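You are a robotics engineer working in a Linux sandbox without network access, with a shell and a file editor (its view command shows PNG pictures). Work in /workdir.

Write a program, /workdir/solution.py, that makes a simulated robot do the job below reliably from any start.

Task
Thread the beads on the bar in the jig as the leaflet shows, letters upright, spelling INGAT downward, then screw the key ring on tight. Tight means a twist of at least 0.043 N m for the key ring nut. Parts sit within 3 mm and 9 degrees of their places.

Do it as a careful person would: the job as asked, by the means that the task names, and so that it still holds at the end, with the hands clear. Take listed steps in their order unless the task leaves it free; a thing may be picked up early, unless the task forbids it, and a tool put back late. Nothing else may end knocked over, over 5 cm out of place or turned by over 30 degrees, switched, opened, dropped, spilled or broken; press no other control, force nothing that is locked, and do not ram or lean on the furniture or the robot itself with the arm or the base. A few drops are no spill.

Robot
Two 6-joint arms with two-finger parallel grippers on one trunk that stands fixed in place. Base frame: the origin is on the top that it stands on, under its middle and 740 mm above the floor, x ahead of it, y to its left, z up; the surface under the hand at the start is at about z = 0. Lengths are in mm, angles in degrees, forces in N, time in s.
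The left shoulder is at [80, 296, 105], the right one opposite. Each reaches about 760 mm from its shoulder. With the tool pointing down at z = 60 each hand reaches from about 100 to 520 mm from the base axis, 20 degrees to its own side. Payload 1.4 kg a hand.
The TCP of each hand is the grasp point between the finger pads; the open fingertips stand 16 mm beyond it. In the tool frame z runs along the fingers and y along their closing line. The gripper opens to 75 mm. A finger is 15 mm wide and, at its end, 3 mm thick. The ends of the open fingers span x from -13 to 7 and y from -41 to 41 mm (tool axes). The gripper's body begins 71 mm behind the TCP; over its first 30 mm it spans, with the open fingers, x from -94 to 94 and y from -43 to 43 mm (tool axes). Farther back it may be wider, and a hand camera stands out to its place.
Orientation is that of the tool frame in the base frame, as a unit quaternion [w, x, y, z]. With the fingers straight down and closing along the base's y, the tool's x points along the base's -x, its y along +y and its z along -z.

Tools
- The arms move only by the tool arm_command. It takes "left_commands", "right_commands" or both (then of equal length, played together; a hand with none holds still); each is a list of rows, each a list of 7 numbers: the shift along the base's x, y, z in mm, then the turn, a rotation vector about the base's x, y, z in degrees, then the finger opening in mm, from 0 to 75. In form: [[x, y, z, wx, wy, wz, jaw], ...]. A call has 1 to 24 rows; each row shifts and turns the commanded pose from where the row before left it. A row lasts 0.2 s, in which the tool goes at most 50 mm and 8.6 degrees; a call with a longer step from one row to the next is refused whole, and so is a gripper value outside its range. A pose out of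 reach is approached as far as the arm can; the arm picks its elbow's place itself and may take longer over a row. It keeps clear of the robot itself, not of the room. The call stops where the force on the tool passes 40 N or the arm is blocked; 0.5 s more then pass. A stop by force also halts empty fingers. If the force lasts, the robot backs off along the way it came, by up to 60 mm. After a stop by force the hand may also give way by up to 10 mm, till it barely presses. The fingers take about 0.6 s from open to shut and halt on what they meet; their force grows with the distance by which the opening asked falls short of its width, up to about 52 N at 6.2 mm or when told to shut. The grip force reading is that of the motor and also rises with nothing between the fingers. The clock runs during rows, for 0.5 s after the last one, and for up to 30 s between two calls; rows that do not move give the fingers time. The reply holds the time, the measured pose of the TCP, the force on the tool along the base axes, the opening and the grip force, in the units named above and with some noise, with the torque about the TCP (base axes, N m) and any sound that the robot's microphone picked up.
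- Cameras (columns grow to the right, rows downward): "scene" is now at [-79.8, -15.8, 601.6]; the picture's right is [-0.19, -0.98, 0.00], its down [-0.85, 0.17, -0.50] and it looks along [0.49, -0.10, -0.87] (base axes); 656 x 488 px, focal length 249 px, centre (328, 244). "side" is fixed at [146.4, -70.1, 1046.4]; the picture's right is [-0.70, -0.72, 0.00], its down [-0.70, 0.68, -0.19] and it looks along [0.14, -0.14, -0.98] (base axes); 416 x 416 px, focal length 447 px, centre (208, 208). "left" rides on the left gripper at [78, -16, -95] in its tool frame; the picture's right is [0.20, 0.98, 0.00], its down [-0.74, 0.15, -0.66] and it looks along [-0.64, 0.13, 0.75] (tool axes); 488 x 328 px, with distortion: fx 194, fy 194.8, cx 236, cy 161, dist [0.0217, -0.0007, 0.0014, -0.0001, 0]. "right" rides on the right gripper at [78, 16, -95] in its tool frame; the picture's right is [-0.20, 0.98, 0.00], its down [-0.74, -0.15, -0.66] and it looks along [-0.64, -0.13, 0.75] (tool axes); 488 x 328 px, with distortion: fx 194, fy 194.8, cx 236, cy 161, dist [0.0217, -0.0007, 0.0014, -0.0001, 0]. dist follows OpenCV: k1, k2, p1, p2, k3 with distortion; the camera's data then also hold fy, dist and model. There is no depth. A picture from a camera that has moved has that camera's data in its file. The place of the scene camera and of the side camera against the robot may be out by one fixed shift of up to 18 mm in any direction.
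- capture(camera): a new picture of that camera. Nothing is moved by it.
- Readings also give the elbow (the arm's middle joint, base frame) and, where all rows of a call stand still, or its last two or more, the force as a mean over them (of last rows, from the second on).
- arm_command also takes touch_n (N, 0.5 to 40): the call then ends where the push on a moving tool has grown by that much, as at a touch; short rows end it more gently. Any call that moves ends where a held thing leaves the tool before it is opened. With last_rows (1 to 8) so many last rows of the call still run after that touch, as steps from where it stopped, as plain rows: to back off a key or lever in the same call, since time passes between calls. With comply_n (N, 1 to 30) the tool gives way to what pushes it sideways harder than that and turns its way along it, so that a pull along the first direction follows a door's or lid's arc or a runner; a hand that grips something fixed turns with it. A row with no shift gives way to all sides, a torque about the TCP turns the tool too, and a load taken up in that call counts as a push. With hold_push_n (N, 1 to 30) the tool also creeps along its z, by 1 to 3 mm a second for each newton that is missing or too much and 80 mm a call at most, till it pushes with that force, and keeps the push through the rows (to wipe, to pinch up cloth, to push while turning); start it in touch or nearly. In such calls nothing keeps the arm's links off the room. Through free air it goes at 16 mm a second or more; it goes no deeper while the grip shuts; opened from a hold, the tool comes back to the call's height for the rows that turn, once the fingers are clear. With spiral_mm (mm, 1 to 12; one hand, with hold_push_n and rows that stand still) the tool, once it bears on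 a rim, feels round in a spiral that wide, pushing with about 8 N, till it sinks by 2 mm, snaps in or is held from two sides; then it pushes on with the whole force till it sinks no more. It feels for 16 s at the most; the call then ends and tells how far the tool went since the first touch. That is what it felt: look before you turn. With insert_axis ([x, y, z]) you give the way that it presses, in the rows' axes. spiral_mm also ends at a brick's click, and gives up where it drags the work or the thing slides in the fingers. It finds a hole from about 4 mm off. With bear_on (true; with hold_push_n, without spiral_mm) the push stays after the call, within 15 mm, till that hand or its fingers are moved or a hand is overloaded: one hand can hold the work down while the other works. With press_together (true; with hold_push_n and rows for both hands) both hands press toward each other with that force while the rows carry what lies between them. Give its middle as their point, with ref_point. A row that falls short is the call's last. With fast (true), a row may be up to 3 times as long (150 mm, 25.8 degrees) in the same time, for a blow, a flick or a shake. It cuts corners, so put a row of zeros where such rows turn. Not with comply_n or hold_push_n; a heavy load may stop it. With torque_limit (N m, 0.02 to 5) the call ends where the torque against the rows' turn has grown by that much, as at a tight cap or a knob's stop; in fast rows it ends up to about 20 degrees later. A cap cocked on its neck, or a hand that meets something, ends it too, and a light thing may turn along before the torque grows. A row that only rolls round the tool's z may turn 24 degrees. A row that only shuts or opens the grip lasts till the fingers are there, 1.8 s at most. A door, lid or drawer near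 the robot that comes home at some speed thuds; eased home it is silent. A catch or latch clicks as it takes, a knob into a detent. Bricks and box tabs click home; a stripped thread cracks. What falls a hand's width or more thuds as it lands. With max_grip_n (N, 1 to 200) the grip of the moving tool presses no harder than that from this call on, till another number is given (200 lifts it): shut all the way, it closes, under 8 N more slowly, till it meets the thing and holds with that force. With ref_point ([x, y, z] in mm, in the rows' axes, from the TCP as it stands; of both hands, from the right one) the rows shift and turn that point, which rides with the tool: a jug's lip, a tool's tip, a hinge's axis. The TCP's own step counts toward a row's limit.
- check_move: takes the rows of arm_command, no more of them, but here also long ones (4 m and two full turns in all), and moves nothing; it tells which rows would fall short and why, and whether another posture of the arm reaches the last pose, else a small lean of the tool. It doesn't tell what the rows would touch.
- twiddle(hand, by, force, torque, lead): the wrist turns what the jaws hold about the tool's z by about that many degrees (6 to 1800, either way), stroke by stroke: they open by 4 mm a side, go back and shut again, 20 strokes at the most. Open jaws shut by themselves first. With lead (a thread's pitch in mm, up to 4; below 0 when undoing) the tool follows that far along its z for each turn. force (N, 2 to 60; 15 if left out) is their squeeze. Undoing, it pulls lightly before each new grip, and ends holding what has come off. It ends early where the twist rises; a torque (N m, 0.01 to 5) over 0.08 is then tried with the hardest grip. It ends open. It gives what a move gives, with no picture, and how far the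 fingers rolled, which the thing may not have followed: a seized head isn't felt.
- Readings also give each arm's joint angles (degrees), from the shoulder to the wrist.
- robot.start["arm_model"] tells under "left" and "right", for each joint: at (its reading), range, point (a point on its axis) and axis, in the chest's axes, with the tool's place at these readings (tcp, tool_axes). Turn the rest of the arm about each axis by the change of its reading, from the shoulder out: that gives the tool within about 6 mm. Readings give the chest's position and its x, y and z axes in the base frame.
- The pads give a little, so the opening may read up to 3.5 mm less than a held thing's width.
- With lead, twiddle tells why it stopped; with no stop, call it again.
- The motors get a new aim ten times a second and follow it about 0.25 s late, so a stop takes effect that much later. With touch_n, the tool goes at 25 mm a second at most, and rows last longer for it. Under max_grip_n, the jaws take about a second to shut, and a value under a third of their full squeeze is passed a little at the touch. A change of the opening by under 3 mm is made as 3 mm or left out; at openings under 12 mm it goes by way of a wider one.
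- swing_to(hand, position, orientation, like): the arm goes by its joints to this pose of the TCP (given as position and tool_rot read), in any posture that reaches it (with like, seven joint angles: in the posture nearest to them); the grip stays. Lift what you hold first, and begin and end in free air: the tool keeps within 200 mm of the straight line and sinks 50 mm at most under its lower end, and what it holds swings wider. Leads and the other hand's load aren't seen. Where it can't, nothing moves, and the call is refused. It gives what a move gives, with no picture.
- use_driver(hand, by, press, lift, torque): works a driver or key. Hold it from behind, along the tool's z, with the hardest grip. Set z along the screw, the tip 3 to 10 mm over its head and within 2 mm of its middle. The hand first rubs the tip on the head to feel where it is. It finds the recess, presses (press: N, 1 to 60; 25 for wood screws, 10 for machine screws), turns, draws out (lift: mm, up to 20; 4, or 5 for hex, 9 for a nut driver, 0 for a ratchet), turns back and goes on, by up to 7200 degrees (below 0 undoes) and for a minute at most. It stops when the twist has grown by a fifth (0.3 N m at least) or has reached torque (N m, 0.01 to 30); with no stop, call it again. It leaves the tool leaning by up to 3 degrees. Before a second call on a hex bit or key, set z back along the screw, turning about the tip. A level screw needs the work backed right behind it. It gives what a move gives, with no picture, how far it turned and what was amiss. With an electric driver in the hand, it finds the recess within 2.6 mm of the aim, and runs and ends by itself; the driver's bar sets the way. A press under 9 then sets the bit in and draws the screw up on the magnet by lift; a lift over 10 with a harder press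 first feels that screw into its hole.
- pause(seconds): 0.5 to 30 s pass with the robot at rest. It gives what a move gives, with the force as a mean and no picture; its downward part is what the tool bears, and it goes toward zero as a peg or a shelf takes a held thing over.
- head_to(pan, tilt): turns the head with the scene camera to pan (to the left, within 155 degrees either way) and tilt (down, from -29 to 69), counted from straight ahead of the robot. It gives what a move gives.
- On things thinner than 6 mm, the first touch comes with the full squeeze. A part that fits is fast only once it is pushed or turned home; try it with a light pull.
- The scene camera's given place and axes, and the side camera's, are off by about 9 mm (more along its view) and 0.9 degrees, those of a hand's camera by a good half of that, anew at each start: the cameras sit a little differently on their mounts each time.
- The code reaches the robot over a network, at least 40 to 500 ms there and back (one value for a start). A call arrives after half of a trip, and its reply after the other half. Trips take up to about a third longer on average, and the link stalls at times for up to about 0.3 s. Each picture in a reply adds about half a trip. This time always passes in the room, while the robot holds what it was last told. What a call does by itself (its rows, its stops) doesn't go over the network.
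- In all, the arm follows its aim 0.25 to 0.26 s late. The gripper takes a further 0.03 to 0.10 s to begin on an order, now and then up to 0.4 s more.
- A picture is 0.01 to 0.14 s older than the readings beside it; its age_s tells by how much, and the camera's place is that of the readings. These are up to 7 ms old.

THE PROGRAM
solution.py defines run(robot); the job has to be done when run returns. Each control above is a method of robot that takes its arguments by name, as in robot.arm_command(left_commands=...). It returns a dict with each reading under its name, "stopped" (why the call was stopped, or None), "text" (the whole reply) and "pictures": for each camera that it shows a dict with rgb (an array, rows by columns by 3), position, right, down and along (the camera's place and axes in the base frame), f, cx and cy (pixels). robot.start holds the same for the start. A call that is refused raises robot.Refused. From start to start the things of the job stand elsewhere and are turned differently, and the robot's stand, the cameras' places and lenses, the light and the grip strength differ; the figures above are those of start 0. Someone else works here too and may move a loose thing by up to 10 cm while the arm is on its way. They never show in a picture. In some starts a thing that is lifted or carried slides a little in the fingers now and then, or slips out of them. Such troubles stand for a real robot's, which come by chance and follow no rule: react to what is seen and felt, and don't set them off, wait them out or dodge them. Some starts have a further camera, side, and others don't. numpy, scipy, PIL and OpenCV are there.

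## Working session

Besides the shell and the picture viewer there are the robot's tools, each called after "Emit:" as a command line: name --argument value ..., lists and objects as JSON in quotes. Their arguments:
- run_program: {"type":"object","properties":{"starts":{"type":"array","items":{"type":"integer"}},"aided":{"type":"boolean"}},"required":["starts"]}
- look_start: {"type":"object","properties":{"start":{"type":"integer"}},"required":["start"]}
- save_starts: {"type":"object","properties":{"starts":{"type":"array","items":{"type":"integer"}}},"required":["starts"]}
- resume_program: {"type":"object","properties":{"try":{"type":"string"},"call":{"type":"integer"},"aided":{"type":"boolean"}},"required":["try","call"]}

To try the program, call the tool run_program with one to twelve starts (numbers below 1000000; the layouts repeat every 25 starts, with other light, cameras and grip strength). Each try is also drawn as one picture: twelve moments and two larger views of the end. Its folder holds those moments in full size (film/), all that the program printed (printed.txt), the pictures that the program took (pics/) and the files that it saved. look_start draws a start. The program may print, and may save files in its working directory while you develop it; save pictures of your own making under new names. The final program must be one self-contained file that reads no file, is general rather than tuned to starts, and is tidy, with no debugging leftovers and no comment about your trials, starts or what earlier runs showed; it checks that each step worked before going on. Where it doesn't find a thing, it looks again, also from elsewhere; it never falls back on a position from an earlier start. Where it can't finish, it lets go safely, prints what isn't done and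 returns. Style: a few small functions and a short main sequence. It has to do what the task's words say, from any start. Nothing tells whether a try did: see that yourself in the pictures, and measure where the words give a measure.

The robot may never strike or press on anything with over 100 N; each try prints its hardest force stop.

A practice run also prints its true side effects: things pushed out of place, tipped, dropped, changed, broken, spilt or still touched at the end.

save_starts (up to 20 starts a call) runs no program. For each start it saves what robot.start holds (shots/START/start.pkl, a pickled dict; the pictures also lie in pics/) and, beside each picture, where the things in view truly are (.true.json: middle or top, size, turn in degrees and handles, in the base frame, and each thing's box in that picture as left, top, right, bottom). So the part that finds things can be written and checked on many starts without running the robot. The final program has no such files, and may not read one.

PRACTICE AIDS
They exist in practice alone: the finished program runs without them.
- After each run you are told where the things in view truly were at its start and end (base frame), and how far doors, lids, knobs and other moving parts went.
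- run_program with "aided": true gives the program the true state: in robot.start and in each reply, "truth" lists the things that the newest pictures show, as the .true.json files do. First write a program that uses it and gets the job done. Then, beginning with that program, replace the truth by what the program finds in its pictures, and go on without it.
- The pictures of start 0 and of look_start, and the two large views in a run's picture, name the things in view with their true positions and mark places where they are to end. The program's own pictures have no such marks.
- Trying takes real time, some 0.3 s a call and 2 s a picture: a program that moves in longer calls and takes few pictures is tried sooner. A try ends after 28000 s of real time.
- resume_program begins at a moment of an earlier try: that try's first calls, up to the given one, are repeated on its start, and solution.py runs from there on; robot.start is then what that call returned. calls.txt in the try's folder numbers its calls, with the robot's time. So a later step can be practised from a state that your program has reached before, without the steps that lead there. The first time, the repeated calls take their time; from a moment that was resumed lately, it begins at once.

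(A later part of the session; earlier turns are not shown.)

```bash
cd /workdir && cat src/50_parts.py src/55_sight.py src/60_bench.py
```

```text
# ---------------------------------------------------------------- parts

HOLD = np.array([1.0, 0, 13])
RING_HEIGHT, RING_RADIUS = 21.5, 10.7
RING = circle(RING_RADIUS, 0) @ spin(X, 90) + RING_HEIGHT * Z
# The ways in which each shape can lie: the tilt of its hole and its roll about that.
LIES = {"cube": [(0, 0), (90, 0), (90, 45), (180, 0)], "flower": [(0, 0), (90, 30)],
        "round": [(0, 0), (80, 0)], "nut": [(0, 0), (90, -28), (90, -14), (90, 0), (90, 14), (90, 28)]}


def facing(heading, pitch, at=(0, 0, 0)):
    """Poses of the tool that hold a thing at a place; with more pitch the camera is lower."""
    return pose(spin(Z, heading) @ spin(Y, np.negative(pitch)) @ DOWN, at) @ pose(at=-HOLD)


def outside(shape, points):
    """How far points lie outside of a shape."""
    x, y, z = points.T
    radius = np.hypot(x, y)
    side = {"cube": box_gap(points[:, :2], 0, 5.5) - 1.5, "round": np.hypot(radius, z) - 8.5,
            "flower": radius - 7.8 + 0.7 * np.cos(6 * np.arctan2(y, x)), "nut": radius - 6.8}[shape]
    edge = {"cube": 0.8, "round": 0.1, "flower": 2.5, "nut": 0.3}[shape]
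    end = np.maximum(z + 1.5 * (shape == "nut"), -z)
    return box_gap(np.c_[np.maximum(side + 7, 0), end], 0, 7 - edge) - edge


def skin(shape):
    """Points on a shape's surface, one to the square millimetre, and their normals."""
    points = lattice(*[span(-9, 9, 1)] * 3)
    points = points[abs(outside(shape, points) + 0.01) < 0.5]
    normals = np.array([outside(shape, points + d) - outside(shape, points - d) for d in np.eye(3) / 10]).T
    normals /= norm(normals, axis=1, keepdims=True) + 1e-9
    return points - normals * outside(shape, points)[:, None], normals


def ink(letter, points, normals):
    """How dark a bead's surface is from its hole and letters, and how that stands out on its face."""
    image = cv2.putText(np.zeros((200, 200), np.uint8), letter or ".", (60, 130), 0, 3.1, 255, 14)
    left, top, width, height = cv2.boundingRect(image)
    across = left + width / 2 + 10 * (normals[:, 0] * points[:, 1] - normals[:, 1] * points[:, 0])
    down = top + height / 2 - 10 * points[:, 2]
    letters = cv2.GaussianBlur(image, (0, 0), 4)[down.astype(int) % 200, across.astype(int) % 200] / 255
    radius = norm(points[:, :2], axis=1)
    ends = (abs(normals[:, 2]) > 0.8) & (radius < 5)
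    sides = (abs(normals[:, :2]).max(1) > 0.99) & (np.sort(abs(points))[:, 1] < 5.5) & bool(letter)
    dark = ends * np.clip(3 - radius, 0, 1) + sides * letters
    return dark, dark - sum(face * dark[face].mean() for face in (ends, sides) if face.any())


class Part:
    """A bead or the nut. Its frame lies in the middle of its body, with z up along its hole."""

    def __init__(self, colour, shape, letter=""):
        self.colour, self.shape = colour, shape
        self.name = "key ring" if shape == "nut" else colour + " bead"
        self.points, self.normals = skin(shape)
        tilts, rolls = np.transpose(LIES[shape])
        self.lies = spin(X, tilts) @ spin(Z, rolls)
        self.dark, self.pattern = ink(letter, self.points, self.normals)
        self.width = 17.0 if shape in ("flower", "round") else 14.0
        self.reversible = shape != "nut" and letter in "HINOSXZ"
        step = {"cube": 90, "flower": 60, "round": 15, "nut": 180}[shape]
        ends = spin(X, [0, 180][:1 + self.reversible])
        self.alike = pose(spin(Z, np.arange(0, 360, step))[:, None] @ ends).reshape(-1, 4, 4)
        self.pose, self.sightings = None, []

    def balls(self):
        balls = np.array([[0, 0, 0, 10.0], [0, 0, RING_HEIGHT, 12]])[:1 + (self.shape == "nut")]
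        return apply(self.pose, balls[:, :3]), balls[:, 3]

    def flips(self, poses):
        """The quarter turns from each pose to an upright one."""
        up = abs(poses[..., 2, 2]) if self.reversible else poses[..., 2, 2]
        return 1 * (up < (0.9 if self.shape == "round" else 0.7)) + (up < -0.7)

    def resting(self, poses):
        """The poses that the part falls into when let go, and by how many degrees it tips."""
        ups = poses[..., 2, :3]
        faces = np.sign(ups) * np.eye(3)[abs(ups).argmax(-1)]
        if self.shape != "cube":
            faces = np.where(abs(ups[..., 2:]) > 0.75, ups * Z, ups * [1, 1, 0])
        faces = (poses[..., :3, :3] @ faces[..., None])[..., 0]
        faces /= norm(faces, axis=-1, keepdims=True)
        angles = np.degrees(np.arccos(np.clip(faces[..., 2], -1, 1)))
        axes = np.cross(faces, Z)
        tips = turn(axes * (angles / (norm(axes, axis=-1) + 1e-9))[..., None])
        return self.grounded(pose(tips @ poses[..., :3, :3], poses[..., :3, 3])), angles

    def grounded(self, poses):
        """The poses, moved up or down till the part touches the board or the table."""
        points = apply(poses, np.vstack([self.points[::3], RING[:24 * (self.shape == 'nut')]]))
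        return shifted(poses, np.multiply.outer((ground(points) - points[..., 2]).max(-1), Z))

    def put(self, found):
        """Takes a pose: among those that look alike, the nearest to the last."""
        poses, last = found @ self.alike, np.eye(4) if self.pose is None else self.pose
        self.pose = poses[((poses * last)[:, :3, :3].sum((1, 2)) + 9 * (poses[:, 2, 2] > -0.7)).argmax()]

    def grasps(self, pitches):
        """Poses of the tool in the part's frame."""
        step = {"cube": 90, "flower": 30}.get(self.shape, 15)
        grasps = facing(*lattice(np.arange(0, 360, step), pitches).T)
        if self.shape != "nut":
            return grasps
        grasps = shifted(grasps, -1.5 * Z * abs(grasps[:, :1, 1]))
        x, y, z = np.moveaxis(apply(inv(grasps), RING), -1, 0)
        return grasps[~((abs(y) > 5) & (z < 18) & (x < 8.5) & (x > 0.65 * z - 18)).any(1)]


# ---------------------------------------------------------------- parts in pictures

# Logarithms of red and of blue over green, less those of the board, as real and imaginary part.
TINTS = {"red": 0.84 + 0.15j, "purple": 0.09 + 0.45j, "blue": -0.39 + 0.31j, "green": -0.5 - 0.19j,
         "yellow": 0.06 - 0.82j, "pink": 0.37 + 0.19j, "orange": 0.34 - 0.5j, "teal": -0.83 + 0.06j}


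def disc(radius):
    return cv2.getStructuringElement(cv2.MORPH_ELLIPSE, (2 * int(radius) + 1,) * 2)


def peaks(image, where, size):
    """How far the pixels of one region rise over all that is larger than a disc of that size there."""
    image = cv2.GaussianBlur(image, (0, 0), 0.5)
    lowest = cv2.erode(np.where(where, cv2.medianBlur(image, 5), 9), disc(size))
    return np.where(where, image - cv2.dilate(np.where(where, lowest, -9), disc(size)), np.nan)


def likeness(view, part, far):
    """For each pixel, from -1 to 1, how much it looks like a part at this distance."""
    if part.colour in TINTS:
        ratio = view.tint / TINTS[part.colour]
        like = np.clip(5 * (ratio.real - abs(ratio.imag) / 2 - 0.42), -1, view.colours == part.colour)
        return np.where(view.hidden, np.maximum(like, 0), like).astype(np.float32)
    size = 13 * view.lens[0, 0] / far
    light = peaks(view.grey, view.board, size) / 0.14 - 2.3
    bluish = peaks(view.tint.imag - view.tint.real, view.table, size) / 0.04 - 2.5
    plain = 10 * (0.25 - abs(view.tint + 0.05))
    return np.nan_to_num(np.clip(np.minimum(np.fmax(light, bluish), plain), -1, 1)).astype(np.float32)


def sighting(view, part, place):
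    """A view, with the images that poses of a part near a place are matched to.

    They hold the likeness, the dark marks, and the edges' strength with their direction doubled.
    """
    far = norm(view.pose[:3, 3] - place)
    marks = cv2.morphologyEx(view.grey, cv2.MORPH_BLACKHAT, disc(3 * view.lens[0, 0] / far))
    level = np.nan_to_num(view.sample(view.grey, place + lattice(*[[-4, 0, 4]] * 3))).mean()
    down, right = np.gradient(view.rgb / np.exp(level), axis=(0, 1))
    edges = ((right + 1j * down) ** 2).mean(2) + 1e-9
    edges *= np.log1p(5 * np.sqrt(abs(edges))) / abs(edges) * ~view.hidden
    return view, np.float32(np.dstack([likeness(view, part, far), np.minimum(marks, 0.8), edges.real, edges.imag]))


def along_edges(loops, sighted):
    """How strongly closed lines in space run along edges in a picture, on average."""
    view, images = sighted
    sides = np.roll(loops, -1, -2) - loops
    edges = view.sample(images, loops + np.multiply.outer([1, 3, 5], sides) / 6)[..., 2:].mean(0) @ [1, 1j]
    ways = (view.pixels(loops + sides) - view.pixels(loops)) @ [1, 1j] + 1e-9
    return -np.nansum((edges * abs(ways) ** 3 / ways ** 2).real, -1) / abs(ways).sum(-1)


def evidence(part, poses, sighted):
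    """How well a picture bears out each pose: by colour, by hole and letters, by outline and by ring."""
    view, images = sighted
    points = apply(poses, part.points)
    like, marks = np.moveaxis(view.sample(images, points)[..., :2], -1, 0)
    eyes = apply(inv(poses), view.pose[:3, 3])
    eyes /= norm(eyes, axis=1, keepdims=True)
    slant, ups = eyes @ part.normals.T, poses[:, 2, :3]
    areas, ring = np.maximum(slant, 0) / part.width ** 2, np.zeros(len(poses))
    if part.shape == "nut":
        mirrored = 2 * slant * (ups @ part.normals.T) - (eyes * ups).sum(1, keepdims=True)
        areas *= np.clip(1 + 1.5 * mirrored, 0.2, 1)
        aside = np.cross(np.cross(Y, RING - RING_HEIGHT * Z), eyes[:, None])
        aside /= norm(aside, axis=-1, keepdims=True)
        ring = sum(along_edges(apply(poses, RING + side * aside), sighted) for side in (1, -1))
    farthest = (view.pixels(points) @ circle(1, 0, 28)[:, :2].T).argmax(1)
    return np.array([np.nansum(areas * like * (1 - part.dark), 1),
                     20 * np.nansum(areas * (part.pattern * marks - 0.03 * part.dark), 1),
                     1.5 * along_edges(np.take_along_axis(points, farthest[..., None], 1), sighted), 1.2 * ring])


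def support(part, found, sighted):
    """How well a part shows in a pose: about 2 if clearly, about 0 if not at all."""
    colour, marks, rim, ring = evidence(part, found[None], sighted)[:, 0]
    if part.shape == "nut":
        return 2 * min(colour + rim, ring - 0.2)
    return min(colour + marks + rim, 5 * colour)


def fit(part, place, sightings, dice):
    """The pose on the ground near a place that fits some pictures best."""
    def worth(tries):
        return sum(evidence(part, tries, sighted).sum(0) for sighted in sightings)

    rots = spin(Z, np.arange(0, 360, 10))[:, None] @ part.lies[:, None, None]
    tries = part.grounded(pose(rots, place + lattice(*[span(-4, 4, 2)] * 2, [0])))
    poses = np.array([some[worth(some).argmax()] for some in tries.reshape(len(rots), -1, 4, 4)])
    scores = worth(poses)
    for step in np.geomspace(1.2, 0.15, 7):
        steps = dice.normal(0, step, (30, len(poses), 6)) * (dice.random((30, len(poses), 6)) < 0.7)
        tries = part.grounded(moved(poses, steps * [1, 1, 0, 0, 0, 6]))
        gains = np.vstack([scores, worth(tries.reshape(-1, 4, 4)).reshape(30, -1)])
        poses, scores = np.vstack([[poses], tries])[gains.argmax(0), range(len(poses))], gains.max(0)
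    return poses[(scores + 0.02 * poses[:, 2, 2] * (1 if part.pose is None else part.pose[2, 2])).argmax()]


def blobs(view, part):
    """The likeliest places on the ground for a part in a view, each with a score."""
    xs, ys = span(-450, 450, 3), span(-300, 240, 3)
    places = lattice(xs, ys, [7])
    places[:, 2] += ground(places)
    like = np.where(view.clutter, -1, likeness(view, part, max(100, 0.9 * view.pose[2, 3])))
    seen = np.nan_to_num(view.sample(like, places), nan=-1).reshape(len(xs), len(ys))
    way = view.pose[:3, 3] - places
    score = cv2.GaussianBlur(seen, (0, 0), 1.4).ravel() + 0.5 * way[:, 2] / norm(way, axis=1) - norm(way, axis=1) / 800
    found = []
    while len(found) < 3 and score.max() > 0:
        found.append((score.max(), places[score.argmax()], view))
        score[norm(places - found[-1][1], axis=1) < 25] = -1
    return found


# ---------------------------------------------------------------- the bench and ways across it

class Bench:
    """What stands where, and how the arms keep clear of it."""

    def __init__(self, robot):
        self.robot = robot
        scene = View(robot.start["pictures"]["scene"])
        self.board, _ = find_board(scene)
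        scene.pose = inv(self.board) @ scene.pose
        self.leaflet = find_leaflet(scene)
        self.arms = sorted((Arm(robot, side, self.board) for side in ("left", "right")),
                           key=lambda arm: norm(arm.stand[:2, 3] - BAR))
        self.parts, self.threaded = [Part(*one) for one in CHARM + SPARES], 0
        self.dice = np.random.default_rng(0)

    def gaps(self, points, arm, but=None):
        """The distances from points to all that an arm must not touch, but for one part."""
        other, from_base = self.arms[arm is self.arms[0]], apply(inv(arm.base()), points)
        x, y, z = np.moveaxis(apply(inv(self.leaflet), points), -1, 0)
        lean = np.arctan2(LEAFLET_DEPTH, LEAFLET_HEIGHT)
        gaps = [np.maximum.reduce([z * np.sin(lean) - y * np.cos(lean), abs(x) - LEAFLET_HALF - 5,
                                   z - LEAFLET_HEIGHT, y - LEAFLET_BACK + 0.2 * z]) - 4,
                WALL - points[..., 1],
                box_gap(points, [*BAR, 0], [*JIG_HALF, JIG_TOP]),
                pole_gap(points, CUSHION, 11, 18),
                pole_gap(from_base, 0, 55, 25), pole_gap(from_base, 0, 38, 700),
                box_gap(from_base, other.foot[:3, 3], ARM_FOOT), pole_gap(from_base, other.foot[:2, 3], 60, 130),
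                pole_gap(points, BAR, 10, FOOT_TOP + BEAD * min(self.threaded, 7))]
        if but != "bar":
            gaps.append(pole_gap(points, BAR, *((13, KEY_RING_TOP) if self.threaded > 7 else (3, BAR_TOP))))
        balls = [part.balls() for part in self.parts if part is not but and part.pose is not None]
        centres, radii = other.balls(other.q, other.jaw)
        centres, radii = (np.concatenate(both) for both in zip((centres, radii + 30), *balls))
        apart = cdist(points.reshape(-1, 3), centres) - radii
        return np.minimum.reduce(gaps + [apart.min(1).reshape(points.shape[:-1])])

    def clearance(self, arm, q, jaw, but=None):
        """The room around an arm at joint angles; at a part, its fingertips may go low."""
        centres, radii = arm.balls(q, jaw)
        below = np.minimum(centres[..., 2], box_gap(centres, 0, [*BOARD_HALF, BOARD_TOP])) - radii
        below[..., :8] = 4 * below[..., :8] + 8 if but else below[..., :8] - 15
        hand, upper_arm = np.split(centres, [-len(LINK_SHARES), -6], -2)[:2]
        own = np.minimum(norm(hand[..., None, :] - upper_arm[..., None, :, :], axis=-1).min(-1) - 50,
                         box_gap(apply(inv(arm.base()), hand), arm.foot[:3, 3], ARM_FOOT))
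        return np.minimum(np.minimum(self.gaps(centres, arm, but) - radii, below).min(-1),
                          4 * (own - radii[:-len(LINK_SHARES)]).min(-1))

    def travel(self, arm, goal):
        """Moves an arm to joint angles, by way of up to two others where things are between."""
        if leeway(goal) < -3:
            raise Trouble("out of the %s arm's reach" % arm.side)
        jaw = max(arm.jaw, arm.opening)
        ends = np.array([arm.q, goal])
        ends_room = self.clearance(arm, ends, jaw) - 2

        def lack(stops):
            q = np.linspace(stops[:, :-1], stops[:, 1:], 14, axis=2).reshape(len(stops), -1, 6)
            far = norm(tool_of(q)[..., None, :3, 3] - tool_of(ends)[:, :3, 3], axis=-1)
            need = np.minimum(arm.margin(), (ends_room + 0.15 * far).min(-1))
            return np.maximum(need - self.clearance(arm, q, jaw), 0).max(1)

        routes = ends[None]
        for vias in (1, 1, 2, 2, 2, 2, 0):
            lacks = lack(routes)
            if lacks.min() == 0:
                break
            if not vias:
                raise Trouble("no free way for the %s arm" % arm.side)
            shares = np.sort(self.dice.random((80, vias, 1)), 1).round(1)
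            between = arm.q + shares * (goal - arm.q) + self.dice.random((80, 1, 1)) * (
                [0, -30, 0, -10, 0, 0] + self.dice.normal(size=(80, vias, 6)) * [10, 15, 15, 15, 10, 15])
            between = np.clip(between, LOW_STOP + 4, HIGH_STOP - 4)
            routes = np.insert(np.tile(ends, (80, 1, 1)), [1] * vias, between, 1)
        route = routes[(abs(np.diff(routes, axis=1)).sum((1, 2)) + 1e6 * (lacks > 0)).argmin()]
        if not arm.send(np.repeat(route[1:], 2, 0)[:-1]):
            raise Trouble("the %s arm was stopped: %s" % (arm.side, arm.stopped))

    def ease(self, arm, tools, jaw, but=None):
        """How comfortably an arm takes poses of its tool; below zero where it cannot."""
        q = arm.joints(tools)
        ease = np.minimum(leeway(q), 8)
        some = ease > 0
        if some.any():
            ease[some] = np.minimum(ease[some], self.clearance(arm, q[some], jaw, but) - 1)
        return ease

    def viewpoint(self, arm, spot, far, aside):
        """Joint angles from which an arm's camera sees a spot from above, at least so far off."""
        heading, pitch, side, farther = self.dice.uniform([-120, -45, -20, 1], [120, 50, 20, 2.2], (4000, 4)).T
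        rots = spin(Z, arm.heading(spot) + heading) @ spin(Y, -pitch) @ spin(X, side) @ DOWN
        cameras = arm.camera(pose(rots))
        sights = cameras[:, :3, :3] @ [0, -0.3, 0.95]
        q = arm.joints(pose(rots, spot - cameras[:, :3, 3] - sights * far * farther[:, None]))
        blocked = self.gaps(spot - sights[:, None] * span(30, 140, 10)[:, None], arm).min(1) < 9
        cost = 100 * farther + np.maximum(pitch, -3 * pitch) + 80 * blocked
        cost += 0.1 * abs(q - arm.q).sum(1) if aside is None else abs(heading - aside)
        for best in sorted(np.flatnonzero(leeway(q) > 3), key=cost.take):
            if self.clearance(arm, q[best], 75) > arm.margin():
                return q[best]
        raise Trouble("the %s arm cannot look there" % arm.side)

    def clutter(self, arm):
        """The corners of convex bodies that hide the board or the table from an arm's camera."""
        other = self.arms[arm is self.arms[0]]
        yield block(JIG_HALF + 1, JIG_TOP + 1) + [*BAR, 0]
        yield block([9, 9], FOOT_TOP + BEAD * min(self.threaded, 6)) + [*BAR, 0]
        yield block([3, 3], BAR_TOP + 2) + [*BAR, 0]
        yield block([10, 10], 18) + [*CUSHION, 0]
        yield apply(arm.base(), block([35, 35], 500))
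        yield apply(self.leaflet, [[x, share * LEAFLET_DEPTH - 3, share * LEAFLET_HEIGHT]
                                   for x in (-LEAFLET_HALF - 5, LEAFLET_HALF + 5) for share in (0, 1)])
        for one in (arm, other):
            yield apply(arm.base() @ one.foot, block(ARM_FOOT[:2], 20))
            yield apply(arm.base() @ one.foot, block([40, 40], 130))

    def look(self, arm):
        """A picture by an arm's camera, with its colours, and with where bare board and table show."""
        view = arm.look()
        view.clutter = np.any([view.hidden] + [view.covered(thing) for thing in self.clutter(arm)], 0)
        view.board = view.covered(block(BOARD_HALF - 1, BOARD_TOP)[1::2]) & ~view.clutter
        view.table = ~view.covered(block(BOARD_HALF + 1, BOARD_TOP)) & ~view.clutter
        red, green, blue = np.moveaxis(cv2.GaussianBlur(np.log(view.rgb + 5), (0, 0), 0.6), -1, 0)
        tint = red - green + 1j * (blue - green)
        if view.fixed:
            arm.balance = np.median(tint[view.board].real) + 1j * np.median(tint[view.board].imag)
        view.tint = (tint - arm.balance).astype(np.complex64)
        ratios = [view.tint / one + 1e-6 for one in TINTS.values()]
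        unlike = [abs(np.angle(ratio)) + 0.3 * abs(np.log(abs(ratio))) for ratio in ratios]
        view.colours = np.array(list(TINTS))[np.argmin(unlike, 0)]
        return view

    def look_at(self, arm, spot, far, aside=None):
        self.travel(arm, self.viewpoint(arm, np.asarray(spot, float), far, aside))
        return self.look(arm)
```

```bash
cd /workdir && cat src/65_find.py src/70_plan.py src/80_handle.py src/85_screw.py src/90_main.py
```

```text
# ---------------------------------------------------------------- finding the parts

SURVEY = [(0, -20), (-70, -60), (-220, -60), (-220, 60), (-70, 60), (70, 60), (220, 60), (220, -60), (70, -60)]
FOLDED = [-25, 110, 80, 0, 0]
SEEN = 0.7


def calibrate(bench, arm):
    """Looks all over the board, so that the arm learns its errors; gives the views."""
    arm.jaw, views = 75.0, []
    for count, spot in enumerate(SURVEY * 3):
        with suppress(Trouble):
            views.append(bench.look_at(arm, [*spot, 0], 230 if arm.fixes else 300))
            if count + 1 >= len(SURVEY) and len(arm.fixes) > 3:
                arm.tips = find_fingertips(arm.brightest)
                arm.calibrate()
                return [view for view in views + [bench.look(arm)] if view.fixed]
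    raise Trouble("the %s hand's camera does not find the board's grid" % arm.side)


def recognise(bench, part, view, place):
    """How well a part shows near a place in a view, and its pose there."""
    sighted = sighting(view, part, place)
    found = fit(part, place, [sighted], bench.dice)
    shows = support(part, found, sighted)
    if part.colour == "white" and SEEN < shows < 1.5:
        shows *= recognise(bench, bench.parts[len(CHARM) - 1], view, place)[0] < max(shows, 1.5)
    return shows, found


def locate(bench, part, views):
    """Sets a part's pose if it shows in one of the views."""
    spots = sorted((blob for view in views for blob in blobs(view, part)), key=lambda blob: -blob[0])
    best = SEEN
    for _, place, view in spots[:8]:
        shows, found = recognise(bench, part, view, place)
        if shows > best:
            best, part.sightings = shows, []
            part.put(found)
        if best > 1.5:
            break
    return best > SEEN


def survey(bench):
    """Folds the idle arm away, calibrates the other and notes where the parts lie."""
    idle = bench.arms[1]
    for pan in (0, 50 * np.sign(idle.foot[1, 3])):
        with suppress(Trouble):
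            bench.travel(idle, np.r_[pan, FOLDED])
    views = calibrate(bench, bench.arms[0])
    for part in bench.parts:
        locate(bench, part, views)


def examine(bench, part, view):
    """Fits a part's pose to a new view, and to the last ones unless it has moved; tells whether it shows."""
    shows, found = recognise(bench, part, view, part.pose[:3, 3])
    if shows < SEEN:
        return False
    sighted = sighting(view, part, found[:3, 3])
    still = norm((found - part.pose)[:3, 3]) < 5 and support(part, part.pose, sighted) > 0.4 * shows
    part.sightings = (part.sightings[-3:] if still else []) + [sighted]
    part.put(fit(part, found[:3, 3], part.sightings, bench.dice) if part.sightings[1:] else found)
    return True


def is_gone(part, view):
    return part.pose is None or support(part, part.pose, sighting(view, part, part.pose[:3, 3])) < -1


def note_others(bench, view):
    """Looks for those other parts that are no longer where they were."""
    for other in bench.parts[bench.threaded + 1:]:
        if is_gone(other, view):
            locate(bench, other, [view])


def inspect(bench, part):
    """Looks closely at a part from two sides, following it if it lies elsewhere; tells whether it shows."""
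    part.sightings = []
    for aside in (-45, 45, 0, -70, 70):
        view = bench.look_at(bench.arms[0], part.pose[:3, 3], 150, aside)
        if not examine(bench, part, view):
            if not locate(bench, part, [view]) and aside >= 0 and not part.sightings:
                return False
        elif part.sightings[1:]:
            note_others(bench, view)
            return True
    return bool(part.sightings)


def find(bench, part):
    """Gets a close look at a part; where it is not, searches in ever wider circles."""
    last = np.zeros(3) if part.pose is None else part.pose[:3, 3] * [1, 1, 0]
    spots = lattice(span(-360, 360, 120), [-170, -60, 50, 130], [0])
    for spot in [last] + sorted(spots, key=lambda spot: norm(spot - last)):
        with suppress(Trouble):
            if part.pose is not None and inspect(bench, part):
                return
        part.pose = None
        with suppress(Trouble):
            locate(bench, part, [bench.look_at(bench.arms[0], spot, 250)])
    raise Trouble("the %s is not to be found" % part.name)


# ---------------------------------------------------------------- planning

Plan = namedtuple("Plan", "ease grasp jaw end threads", defaults=[-np.inf, None, None, None, False])
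NEXT_PITCHES = ([15, 20, 25], [-45, 55], [-135, 140])
HOVER = 40 * Z
FINGER_END = lattice([-6, 7], [-15, 15], [16.5])
SPARE, EASY = 13, 2


def raised(part, grasps):
    """Grasps of a part where it lies, moved up as far as the fingertips need to clear the ground."""
    tips = apply(part.pose @ grasps, FINGER_END)
    lack = (ground(part.pose[:3, 3]) + 1.5 - tips[..., 2]).max(-1)
    return inv(part.pose) @ shifted(part.pose @ grasps, np.outer(np.maximum(lack, 0), Z))


def reach_ease(bench, arm, part, tools, jaw):
    """How easily an arm comes down to poses with its fingers around a part."""
    ease = np.full(tools.shape[:-2], -99.0)
    for rise in (0, 0.5, 1):
        some = (tools[..., 2, 2] < -0.4) & (abs(tools[..., 2, 1]) < 0.6) & ((ease > 0) | (rise == 0))
        if some.any():
            now = bench.ease(arm, shifted(tools[some], rise * HOVER), jaw, part)
            ease[some] = np.minimum(now, ease[some]) if rise else now
    return ease - 20 * abs(tools[..., 2, 1])


def plan_threading(bench, arm, part):
    """The best way to take an upright part to the bar's tip."""
    if part.pose[2, 2] < 0.999:
        return Plan()
    jaw = part.width + SPARE
    grasps = raised(part, part.grasps(span(20, 25, 5) if part.shape == "nut" else span(10, 35, 5)))
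    taking = reach_ease(bench, arm, part, part.pose @ grasps, jaw)
    step = {"cube": 90, "flower": 60}.get(part.shape, 30)
    ends = pose(spin(Z, np.arange(0, 360, step)), [*BAR, BAR_TOP + 7])
    tools = ends[:, None] @ grasps
    giving = np.minimum(*(bench.ease(arm, shifted(tools, rise * Z), jaw, "bar") for rise in (22, -7)))
    ease = np.minimum(taking, giving)
    end, grasp = np.unravel_index((ease - 9 * abs(grasps[:, 2, 0])).argmax(), ease.shape)
    return Plan(ease[end, grasp], grasps[grasp], jaw, ends[end], True)


def free_spots(bench, arm, part):
    """Roomy places on the board, near to the arm that threads and within this arm's reach."""
    spots = lattice(span(-240, 240, 20), span(-85, 85, 17), [BOARD_TOP + 7])
    far, main = (norm(spots[:, :2] - one.stand[:2, 3], axis=1) for one in (arm, bench.arms[0]))
    room = np.minimum(bench.gaps(spots, arm, part), norm(spots[:, :2] - BAR, axis=1) - 50)
    worth = np.minimum(room, 45) - 0.1 * abs(main - 320) - 0.2 * np.maximum(far - 400, 0)
    return spots[np.argsort(worth + bench.dice.normal(0, 4, len(spots)))[-14:]]


def plan_setting_down(bench, arm, part, grasps, taking, jaw, flips):
    """The best move to a pose on the board that is at most so many flips from upright."""
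    picked, pitch = lattice(np.flatnonzero(taking > EASY * (taking > EASY).any()), span(-40, 45, 5)).T
    if not len(picked):
        return Plan()
    grasps, taking = grasps[picked.astype(int)], taking[picked.astype(int)]
    rests, tipping = part.resting(facing(0 * pitch, pitch) @ inv(grasps))
    chance = 8.0 ** -part.flips(rests) * ((tipping < 16) & (part.flips(rests) <= flips)) + 1e-9
    tries = bench.dice.choice(len(pitch), 1500, p=chance / chance.sum())
    places = bench.dice.choice(free_spots(bench, arm, part), len(tries))
    heading = arm.heading(places) + bench.dice.uniform(-115, 115, len(tries))
    grasps, tipping = grasps[tries], tipping[tries]
    ends = shifted(part.grounded(facing(heading, pitch[tries], places) @ inv(grasps)), 0.7 * Z)
    ease = np.minimum(taking[tries], reach_ease(bench, arm, part, ends @ grasps, jaw))
    rests, worth = part.resting(ends)[0], ease - 200
    for count, pitches in enumerate(NEXT_PITCHES):
        some = np.flatnonzero((part.flips(rests) == count) & (ease > 0))
        some = some[np.argsort(0.2 * tipping[some] - ease[some])[:40]]
        if len(some):
            tools = rests[some, None] @ part.grasps(pitches)
            then = reach_ease(bench, bench.arms[0], part, tools, part.width + SPARE).max(1)
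            worth[some] = (ease[some] + then - 0.2 * tipping[some] - 30 * count
                           - 70 * (np.minimum(ease[some], then - 1) < EASY))
    best = worth.argmax()
    return Plan(ease[best], grasps[best], jaw, ends[best])


def plan_moving(bench, arm, part):
    """The best way to take a part by its sides and set it down nearer to upright."""
    jaw = part.width + SPARE
    grasps = part.grasps(span(-175, 180, 5))
    tools = part.pose @ grasps
    grasps = raised(part, grasps[(abs(tools[:, 2, 1]) < 0.35) & (tools[:, 2, 2] < -0.4)])
    grasps = np.vstack([grasps, inv(part.pose) @ shifted(part.pose @ grasps, 2 * Z)])
    taking = reach_ease(bench, arm, part, part.pose @ grasps, jaw) - np.repeat([0, 3], len(grasps) // 2)
    return plan_setting_down(bench, arm, part, grasps, taking, jaw, part.flips(part.pose))


def plan_pinching(bench, arm, part):
    """The best way to pinch a part that is hard to get at from any side, and move it to more room."""
    pitch, aside, higher = lattice(span(-40, 45, 5), [-4, 0, 4], [0, 3]).T
    best = (-np.inf,)
    for heading in range(0, 360, 10):
        along, across = spin(Z, heading).T[:2]
        points = part.points @ part.pose[:3, :3].T
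        reach = points[abs(points @ along) < 8] @ across
        middle = part.pose[:3, 3] + across * (reach.max() + reach.min()) / 2
        tools = facing(heading + 0 * pitch, pitch, middle + np.outer(aside, along) + np.outer(higher, Z))
        jaw = np.ptp(reach) + SPARE - 4
        taking = reach_ease(bench, arm, part, tools, jaw) - abs(aside) / 4 - higher / 3
        askew = 1 - abs(across @ part.pose[:3, :3]).max()
        if taking.max() - 5 * askew > best[0] and (part.shape != "nut" or askew < 0.02):
            best = taking.max() - 5 * askew, inv(part.pose) @ tools, taking, jaw
    return plan_setting_down(bench, arm, part, *best[1:], 2) if best[1:] else Plan()


def best_plan(bench, arm, part):
    """The most direct plan that is easy enough, or else the easiest."""
    plans = []
    for planner in (plan_threading, plan_moving, plan_pinching):
        plans.append(planner(bench, arm, part))
        if plans[-1].ease > EASY:
            break
    plan = max(plans, key=lambda plan: plan.ease)
    if plan.ease <= 0:
        raise Trouble("there is no way to take the " + part.name)
    return plan


# ---------------------------------------------------------------- handling

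AROUND, OVER_TIP, ON_BAR = np.array([[1.2, 1.2, 1.2, 2.5, 2.5, 4], [0.6, 0.6, 1.5, 3, 3, 5], [1, 1, 1.5, 3, 3, 5]])
TRIES_AT_TIP = 1.3 * np.array([0 * X, X, -X, Y, -Y])


def approach(bench, arm, part, plan):
    """Brings the open fingers down over a part; tells whether the plan still suits what shows from there."""
    planned, arm.jaw = part.pose, plan.jaw
    bench.travel(arm, arm.joints(shifted(planned @ plan.grasp, HOVER)))
    for rise in (8, None):
        view = bench.look(arm)
        if not examine(bench, part, view) and is_gone(part, view):
            raise Trouble("the %s has moved" % part.name)
        if part.shape == "round":
            part.put(part.pose @ pose(spin(Z, turn_of(inv(part.pose) @ planned)[2])))
        if norm(change(planned, part.pose) / np.repeat([6, 14], 3)) > 1:
            arm.glide(shifted(planned @ plan.grasp, HOVER))
            return False
        if rise:
            arm.glide(shifted(part.pose @ plan.grasp, rise * Z))
    return True


def take(bench, arm, part, plan):
    """Grips the part between the fingers and lifts it."""
    if arm.settle(part.pose @ plan.grasp, AROUND) > 2.5:
        raise Trouble("the fingers do not get around the " + part.name)
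    opening = arm.grip(0)
    if not arm.holds() or plan.threads and abs(opening + 0.6 - part.width) > 1.5:
        raise Trouble("the fingers do not close well on the " + part.name)
    bench.look(arm)
    held = inv(arm.tool()) @ part.pose
    held[:3, :3] = turn(np.degrees(np.cross(held[:3, :3] @ plan.grasp[:3, 1], Y))) @ held[:3, :3]
    held[1, 3] = inv(plan.grasp)[1, 3]
    arm.load, arm.held, part.pose = part, held, None
    if not arm.glide(shifted(arm.tool(), HOVER)):
        raise Trouble("the %s did not come up" % part.name)


def carry(bench, arm, goal):
    """Takes the part in the fingers to a pose, and gets the hand's bearings there."""
    bench.travel(arm, arm.joints(goal @ inv(arm.held)))
    bench.look(arm)
    if not arm.holds():
        raise Trouble("the %s slipped out" % arm.load.name)


def release(arm, jaw, rise):
    arm.grip(jaw)
    arm.load = None
    arm.glide(shifted(arm.tool(), rise * Z))


def set_down(bench, arm, plan):
    part = arm.load
    end = shifted(part.grounded(plan.end @ plan.grasp @ arm.held), 0.5 * Z)
    carry(bench, arm, shifted(end, HOVER))
    arm.glide(shifted(end, 6 * Z) @ inv(arm.held))
    bench.look(arm)
    arm.settle(end, np.array([4, 4, 1, 3, 3, 6]), arm.held, tries=3)
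    part.put(part.resting(arm.tool() @ arm.held)[0])
    release(arm, plan.jaw, HOVER[2])


def slip_over_tip(bench, arm, end, depths):
    """Lowers the part in the fingers on the bar's tip; tells whether it sinks so deep."""
    bottom = arm.held @ pose(at=-7 * Z)
    arm.settle(shifted(end, -4.5 * Z), OVER_TIP, bottom)
    for depth in depths:
        goal = shifted(end, -(7 + depth) * Z)
        if arm.settle(goal, ON_BAR, bottom, tries=3) > 9 or (arm.tool() @ bottom - goal)[2, 3] > 2.2:
            return False
    return True


def thread(bench, arm, plan):
    """Slips the part in the fingers over the bar's tip, feeling for its hole, and lets it go."""
    part = arm.load
    carry(bench, arm, shifted(plan.end, 16 * Z))
    for offset in TRIES_AT_TIP @ spin(Z, -arm.heading(BAR)):
        arm.glide(shifted(plan.end, offset + 8 * Z) @ inv(arm.held))
        bench.look(arm)
        if slip_over_tip(bench, arm, shifted(plan.end, offset), [4] if part.shape == "nut" else [4, 10]):
            part.put(arm.tool() @ arm.held)
            return release(arm, plan.jaw, 38)
        if not arm.holds():
            break
    raise Trouble("the %s does not go on the bar" % part.name)


def is_on_bar(bench, part):
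    """Tells whether a part shows in its place on the bar."""
    height = BAR_TOP + 3 if part.shape == "nut" else FOOT_TOP + BEAD * (bench.threaded + 0.5)
    place = np.array([*BAR, height])
    poses = pose(spin(Z, span(0, 175, 5))[:, None], place + np.outer(span(-3, 3, 1), Z)).reshape(-1, 4, 4)
    for aside in (0, 50):
        view = bench.look_at(bench.arms[0], place, 150, aside)
        view.board = ~view.hidden
        sighted = sighting(view, part, place)
        if support(part, poses[evidence(part, poses, sighted).sum(0).argmax()], sighted) > SEEN / 2:
            return True
    return False


def free_hand(bench, arm):
    """After a mishap, puts down what a hand holds and takes it up out of the way."""
    part = arm.load
    with suppress(Trouble):
        if part and arm.holds():
            arm.glide(shifted(arm.tool(), 25 * Z))
            jaw = arm.opening + SPARE
            return set_down(bench, arm, plan_setting_down(
                bench, arm, part, inv(arm.held)[None], np.array([8.0]), jaw, 2))
    if part:
        part.put(part.resting(arm.tool() @ arm.held)[0])
    with suppress(Trouble):
        release(arm, max(arm.jaw, 30), 25)


def advance(bench, arm, part):
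    """Takes a part one step on: to a better pose, or to the bar. Tells whether it may be on the bar."""
    find(bench, part)
    to_bar = False
    try:
        for _ in range(3):
            plan = best_plan(bench, arm, part)
            if approach(bench, arm, part, plan):
                take(bench, arm, part, plan)
                to_bar = plan.threads
                (thread if to_bar else set_down)(bench, arm, plan)
                break
    except Trouble as trouble:
        print("Trying again: %s." % trouble)
        free_hand(bench, arm)
    return to_bar


def bring_on_bar(bench, part):
    """Gets a part on the bar; gives its pose there."""
    for _ in range(16):
        if advance(bench, bench.arms[0], part) and is_on_bar(bench, part):
            placed, part.pose = part.pose, None
            bench.threaded += 1
            return placed
    raise Trouble("the %s does not get on the bar" % part.name)


# ---------------------------------------------------------------- screwing

THREAD_PITCH, NUT_JAW, TIGHT = 0.7, 38, 0.15


def around_nut(arm, angles, height, pitch=6):
    return facing(arm.heading(BAR) + angles, pitch + 0 * angles, [*BAR, height])


def angle_of(arm, frame):
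    """How far the tool or the nut is turned at the bar, from the arm's own direction."""
    return (np.degrees(np.arctan2(-frame[0, 1], frame[1, 1])) - arm.heading(BAR) + 180) % 360 - 180


def turn_hand(arm, angle, height, **options):
    arm.send(arm.joints(around_nut(arm, span(angle_of(arm, arm.tool()), angle, 6.5), height)), **options)


def stroke(bench, arm, start, height):
    """Grips the nut anew and turns it clockwise as far as the wrist goes; tells whether it resists."""
    arm.grip(NUT_JAW)
    turn_hand(arm, start, height + 0.5)
    bench.look(arm)
    arm.settle(around_nut(arm, start, height) @ pose(at=HOLD), ON_BAR, pose(at=HOLD), tries=6)
    if not 11 < arm.grip(0) < 25:
        raise Trouble("the fingers find no key ring on the bar")
    turn_hand(arm, -90, height, torque_limit=TIGHT)
    return "torque" in (arm.stopped or "")


def screw_tight(bench, arm, placed):
    """Turns the nut on the bar's tip till it resists twice running. Its ring stays between the fingers."""
    ring, height, resisted = angle_of(arm, placed), BAR_TOP + 3, False
    above = around_nut(arm, 0.0, height + 45, 28)
    arm.jaw = NUT_JAW
    bench.travel(arm, arm.joints(above))
    arm.glide(around_nut(arm, 0.0, height))
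    try:
        for _ in range(30):
            start = min((ring + 65) % 180 - 65, 90)
            resists = stroke(bench, arm, start, height)
            angle = start - angle_of(arm, arm.tool())
            if resists and resisted and angle < 70:
                return
            height = max(height - THREAD_PITCH * angle / 360, FOOT_TOP + 7 * BEAD + 8)
            ring, resisted = start - angle + 15 * resists, resists or resisted and angle < 70
        raise Trouble("the key ring does not get tight")
    finally:
        arm.grip(NUT_JAW)
        turn_hand(arm, 0, height + 2)
        arm.glide(above)


# ---------------------------------------------------------------- the job

def run(robot):
    bench = Bench(robot)
    try:
        survey(bench)
        for part in bench.parts[:len(CHARM)]:
            placed = bring_on_bar(bench, part)
        screw_tight(bench, bench.arms[0], placed)
        print("The beads are on the bar and the key ring is tight.")
    except (Trouble, robot.Refused) as trouble:
        left = ["thread the " + part.name for part in bench.parts[bench.threaded:len(CHARM)]]
        print("Not done: %s (%s)." % (", ".join(left + ["tighten the key ring"]), trouble))
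        with suppress(Trouble, robot.Refused):
            free_hand(bench, bench.arms[0])
```

```bash
cd /workdir && cat mk.sh dev/harness.py dev/full.py; cat rep.py; cat an.py; cat t13.py
```

```text
#!/bin/bash
cd /workdir; cat src/*.py > lib.py
if [ -n "$1" ]; then cat lib.py dev/harness.py dev/$1.py > solution.py; fi
if [ -n "$2" ]; then python3 -c "
import base64,zlib,sys
print('BLOB=%r'%base64.b64encode(zlib.compress(open('$2','rb').read())))" >> solution.py; fi
import pickle, time, traceback
np.set_printoptions(precision=2,suppress=True,linewidth=170)
class Log:
    def __init__(s,robot): s.r=robot; s.start=robot.start; s.Refused=robot.Refused; s.log=[('start',{},robot.start)]; s.notes=[]; s.truth={}; s.see(robot.start)
    def see(s,r):
        for t in r.get('truth') or []: s.truth[t['name']]=t
    def __getattr__(s,n):
        def f(**k):
            r=getattr(s.r,n)(**k); s.log.append((n,k,r)); s.see(r); return r
        return f
    def note(s,*a): s.notes.append((len(s.log)-1,)+a)
    def save(s):
        for i,(n,k,r) in enumerate(s.log):
            if i and r.get('pictures'):
                r['pictures']={c:{a:b for a,b in p.items() if a!='rgb'} for c,p in r['pictures'].items()}
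        pickle.dump((s.log,s.notes),open('log.pkl','wb'))
job=run
def run(robot):
    r=Log(robot)
    try: main(r)
    except Exception as e: print(repr(e),[(f.name,f.lineno) for f in traceback.extract_tb(e.__traceback__) if f.name!='g'][-5:])
    finally: r.save()
def tcp_pose(heading,tilt,at,side=0): return pose(spin(Z,heading)@spin(Y,-tilt)@spin(X,side)@DOWN,at)
def true_pose(robot,name):
    b=robot.truth['bead board'];B=pose(spin(Z,b['yaw']),[*b['centre'][:2],0]);t=robot.truth[name]
    return inv(B)@pose(spin(Z,t['yaw']),t['centre'])
def say(a,tag):
    r=a.reply;s=a.side
    print(tag,'tcp',a.tool()[:3,3],'jaw',r[s+'_opening'],r[s+'_gripper_force'],'F',r[s+'_ft_force'],'T',r[s+'_torque'],r['stopped'],[l for l in r['text'].split('\n') if not l.split(':')[0] in r and l.strip()][:3])
def outward(a,at):
    o=np.asarray(at)[:2]-a.stand[:2,3];return np.degrees(np.arctan2(o[1],o[0]))
def calib(b,a):
    h=outward(a,BAR);R=spin(Z,h);bar=np.r_[BAR,0]
    for dh,tilt,side,o,s,z in [(0,28,0,-20,0,205),(35,30,0,-10,0,195),(-35,30,0,-10,30,195),(0,20,15,-60,-50,175),(0,20,-15,-70,50,175),(0,40,0,-70,0,210)]:
        b.travel(a,a.joints(tcp_pose(h+dh,tilt,bar+R@[o,s,z],side)));a.look()
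    a.tips=find_fingertips(a.brightest);a.calibrate();a.look()
_look=Arm.look
def _noted(self,*a,**k):
    v=_look(self,*a,**k);self.robot.note('look',self.side,v.pose,self.tool(),self.opening,v.fixed);return v
Arm.look=_noted
def checkpoint(robot,b,tag):
    b.robot=None
    for a in b.arms: a.robot=None
    st=dict(b.__dict__,arms=[dict(a.__dict__,eye=dict(a.eye.__dict__,rgb=None,grey=None,hidden=None),brightest=a.brightest.astype(np.float16),reply={k:v for k,v in a.reply.items() if k!='pictures'}) for a in b.arms],parts=[p.__dict__ for p in b.parts],truth=robot.truth)
    for k in list(st):
        if k in('views',): st[k]=[]
    pickle.dump(st,open(f'ck_{tag}.pkl','wb'));print('ck',tag,len(robot.log)-1,end=' ')
    b.robot=robot
    for a in b.arms: a.robot=robot
def restore(robot,blob):
    import base64,zlib
    st=pickle.loads(zlib.decompress(base64.b64decode(blob)))
    def make(c,d): o=c.__new__(c);o.__dict__.update(d);return o
    robot.truth.update(st.pop('truth'))
    b=make(Bench,st);b.robot=robot;b.parts=[make(Part,p) for p in b.parts];b.arms=[make(Arm,a) for a in b.arms]
    for a in b.arms: a.robot=robot;a.eye=make(View,a.eye);a.brightest=a.brightest.astype(np.float32)
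    return b

import functools
EV=[]
def plain(x):
    if isinstance(x,Part): return dict(name=x.name,pose=x.pose)
    if isinstance(x,Arm): return dict(side=x.side,tool=x.tool(),held=x.held,q=x.q,opening=x.opening,load=x.load and x.load.name)
    if isinstance(x,Plan): return tuple(x)
    if isinstance(x,(np.ndarray,float,int,bool,str,np.floating,np.bool_)): return x
    if isinstance(x,tuple): return tuple(map(plain,x))
def traced(name):
    f=globals()[name]
    @functools.wraps(f)
    def g(*a,**k):
        R=ROBOT[0];i=len(R.log)-1;before=[plain(x) for x in a];t=time.process_time()
        try:
            r=f(*a,**k);R.note('call',name,i,before,[plain(x) for x in a],plain(r),None,time.process_time()-t);return r
        except Exception as e:
            R.note('call',name,i,before,[plain(x) for x in a],None,repr(e),time.process_time()-t);raise
    globals()[name]=g
for n in 'survey locate examine recognise inspect find approach take carry set_down slip_over_tip thread is_on_bar free_hand best_plan bring_on_bar stroke screw_tight'.split(): traced(n)
ROBOT=[None]
def main(robot):
    ROBOT[0]=robot;job(robot)
    print('calls',len(robot.log),'cpu',round(time.process_time()))
from an import *
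import glob
for d in sorted(glob.glob('runs/%s*'%sys.argv[1])):
    R=Run(d[5:]);n=len(R.log)-1;o=[]
    for k,z,m in zip(KEYS,(42,56,70,84,98,112,126,154),(60,90,90,90,90,90,1,1)):
        t=R.true(n,k);ok=t and norm(t['at']-[*BAR,z])<3
        o.append(f"{(t['yaw']+m/2)%m-m/2:.0f}"+(f"/t{t['tilt']}" if t['tilt']>3 else '') if ok else f"{k}:{t and t['at']}")
    st=[n for n in R.calls if n[2]=='stroke']
    print(d[5:],n,'yaws',' '.join(o),'| strokes',''.join('x' if s[7] else 'T' if s[6] else '.' for s in st),'| takes',sum(n[2]=='take' for n in R.calls),'tips',''.join('01'[bool(n[6])] for n in R.calls if n[2]=='slip_over_tip'))
    for c in R.calls:
        if c[7] and c[2] in('approach','take','thread','set_down','find','best_plan','is_on_bar','stroke'): print('   ',c[3],c[0],c[2],c[7][9:-2])
        if c[2]=='is_on_bar' and c[6] is False: print('   ',c[0],'not on bar',R.true(c[0],c[4][1]['name'])['at'])
exec(open('/workdir/lib.py').read())
from tools import *
import os,time,sys
np.set_printoptions(precision=1,suppress=True,linewidth=200)
KEYS=['red','purple','blue','green','yellow','pink','white','key','orange','teal']
class Run(Replay):
    def __init__(s,run):
        super().__init__(run);s.name=run;s.T=[];T={}
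        for i,(n,k,r) in enumerate(s.log):
            if r.get('truth'): T=dict(T,**{t['name']:dict(t,i=i) for t in r['truth']})
            s.T.append(T)
        s.calls=[n for n in s.notes if n[1]=='call'];s.looks={n[0]:n for n in s.notes if n[1]=='look'}
    def B(s,i):
        b=s.T[i]['bead board'];return inv(pose(spin(Z,b['yaw']),[*b['centre'][:2],0]))
    def true(s,i,name):
        t=[t for n,t in s.T[i].items() if n.split()[0]==name.split()[0]]
        if not t: return None
        t=t[0];return dict(at=apply(s.B(i),np.array(t['centre'])),yaw=(t['yaw']-s.T[i]['bead board']['yaw']),tilt=t['tilt'],age=i-t['i'])
    def view(s,i):
        _,_,side,cam,tool,opening,fixed=s.looks[i][:7]
        v=View(s.pic(i));v.pose=inv(tool)@cam
        v.hide(RAIL)
        for sg in (1,-1): v.hide((FINGER+Y*opening/2)*[1,sg,1])
        v.pose,v.fixed,v.tool,v.opening,v.side=cam,fixed,tool,opening,side
        return v
    def err(s,i,name,P):
        t=s.true(i,name)
        if P is None or t is None: return 'none'
        c=apply(P,Z*12.3*(name=='key ring'));tilt=np.degrees(np.arccos(np.clip(P[2,2],-1,1)))
        m={'red':60,'key':180}.get(name.split()[0],90)
        yaw=(np.degrees(np.arctan2(P[1,0],P[0,0]))-t['yaw']+m/2)%m-m/2
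        return f"e{c-t['at']} tilt {tilt:.0f}/{t['tilt']} dyaw {yaw:.0f}"+(f" age{t['age']}" if t['age'] else '')
    def show(s,lo=0,hi=1e9,only=None):
        for n in s.calls:
            i,_,f,i0,before,after,r,exc,cpu=n
            if not lo<=i<=hi or only and f not in only: continue
            part=[x for x in after if isinstance(x,dict) and 'name' in x];arm=[x for x in after if isinstance(x,dict) and 'side' in x]
            fx='' if i not in s.looks else ('F' if s.looks[i][6] else 'u')
            o=f'{i0}-{i}{fx} {f} '
            if f=='recognise': o+=f"{part[0]['name']} {r[0]:.1f} {r[1][:3,3]} "+s.err(i,part[0]['name'],r[1])
            elif f=='best_plan': o+=f"ease {r[0]:.1f} threads {r[4]} jaw {r[2]}" if r else ''
            elif f in('carry','slip_over_tip','take') and arm[0]['load']:
                a=arm[0];t=s.true(i,a['load']);o+=f"{r} jaw {a['opening']} held {a['held'][:3,3]} "+s.err(i,a['load'],a['tool']@a['held'])+f" true {t['at']-[*BAR,0]}"
            elif part and f in('examine','locate','find','approach','inspect','is_on_bar'): o+=f"{part[0]['name']} {r} {part[0]['pose'][:3,3] if part[0]['pose'] is not None else ''} "+s.err(i,part[0]['name'],part[0]['pose'])
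            elif f=='stroke': o+=f"{r} jaw {arm[0]['opening']}"
            print(o,exc or '')
    def crop(s,i,at=None,half=50,k=3):
        v=s.view(i);im=v.rgb.astype(np.uint8)
        if at is None: return im
        c=v.pixels(at).round().astype(int);im=np.pad(im,((200,200),(200,200),(0,0)));c=np.clip(c,-100,[580,420])+200
        return up(im[c[1]-half:c[1]+half,c[0]-half:c[0]+half],k)
SPEC=dict(zip(KEYS,CHARM+SPARES))
PARTS={k:Part(*s) for k,s in SPEC.items()}
def bench_of(R):
    if 'bench' not in R.__dict__: R.bench=Bench(R)
    return R.bench
def full_view(R,i):
    b=bench_of(R);b.threaded=sum(1 for n in R.calls if n[2]==('thread' if R.name<'026' else 'bring_on_bar') and not n[7] and n[0]<i)
    v=R.view(i);a=[x for x in b.arms if x.side==v.side][0];a.balance=0
    if not v.fixed:
        js=[j for j in R.looks if j<i and R.looks[j][6] and R.looks[j][2]==v.side]
        if js: a.balance=full_view(R,js[-1]).balance
    a.look=lambda:v;v=b.look(a);v.balance=a.balance;return v
def zoom(v,img,at,half=32,k=4):
    c=np.clip(v.pixels(at).round().astype(int),-100,[580,420])+200
    if img.ndim==2: img=np.dstack([np.clip(127+127*img,0,255)]*3)
    im=np.pad(img.astype(np.uint8),((200,200),(200,200),(0,0)))
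    return up(im[c[1]-half:c[1]+half,c[0]-half:c[0]+half],k)
if __name__=='__main__':
    a=sys.argv;Run(a[1]).show(int(a[2]) if a[2:] else 0,int(a[3]) if a[3:] else 1e9,a[4].split(',') if a[4:] else None)
exec(open('lib.py').read())
from tools import *
import os,time,sys
np.set_printoptions(precision=1,suppress=True,linewidth=200)
def setup(i):
    class R: start=load(i)
    b=Bench(R);t=truth(i);bb=t['bead board'];B=inv(pose(spin(Z,bb['yaw']),[*bb['centre'][:2],0]))
    for a in b.arms: a.stand=B@a.foot
    for p in b.parts:
        for n,x in t.items():
            if n.startswith(p.colour if p.shape!='nut' else 'key'):
                P=B@pose(spin(Z,x['yaw'])@spin(X,x['tilt']),x['centre'])@pose(at=-12.6*Z*(p.shape=='nut'));p.put(P);p.t=x
    return b
if __name__=='__main__':
  for i,c in [(1,'green'),(5,'blue'),(16,'pink'),(22,'steel'),(8,'white'),(19,'purple'),(23,'red'),(24,'purple'),(24,'yellow')]:
    b=setup(i);k=[p.colour for p in b.parts].index(c);p=b.parts[k]
    b.threaded=k
    for o in b.parts[:k]: o.pose=None
    print(i,c,p.pose[:3,3],'axis',p.pose[:3,2].round(2),'x',p.pose[:3,0].round(2),p.t['tilt'],'feet',[(a.side,a.stand[:2,3],norm(a.stand[:2,3]-p.pose[:2,3]).round()) for a in b.arms],'leaf',b.leaflet[:2,3])
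    print('   near',[(o.colour,(o.pose[:2,3]-p.pose[:2,3])) for o in b.parts if o is not p and o.pose is not None and norm(o.pose[:2,3]-p.pose[:2,3])<70])
```

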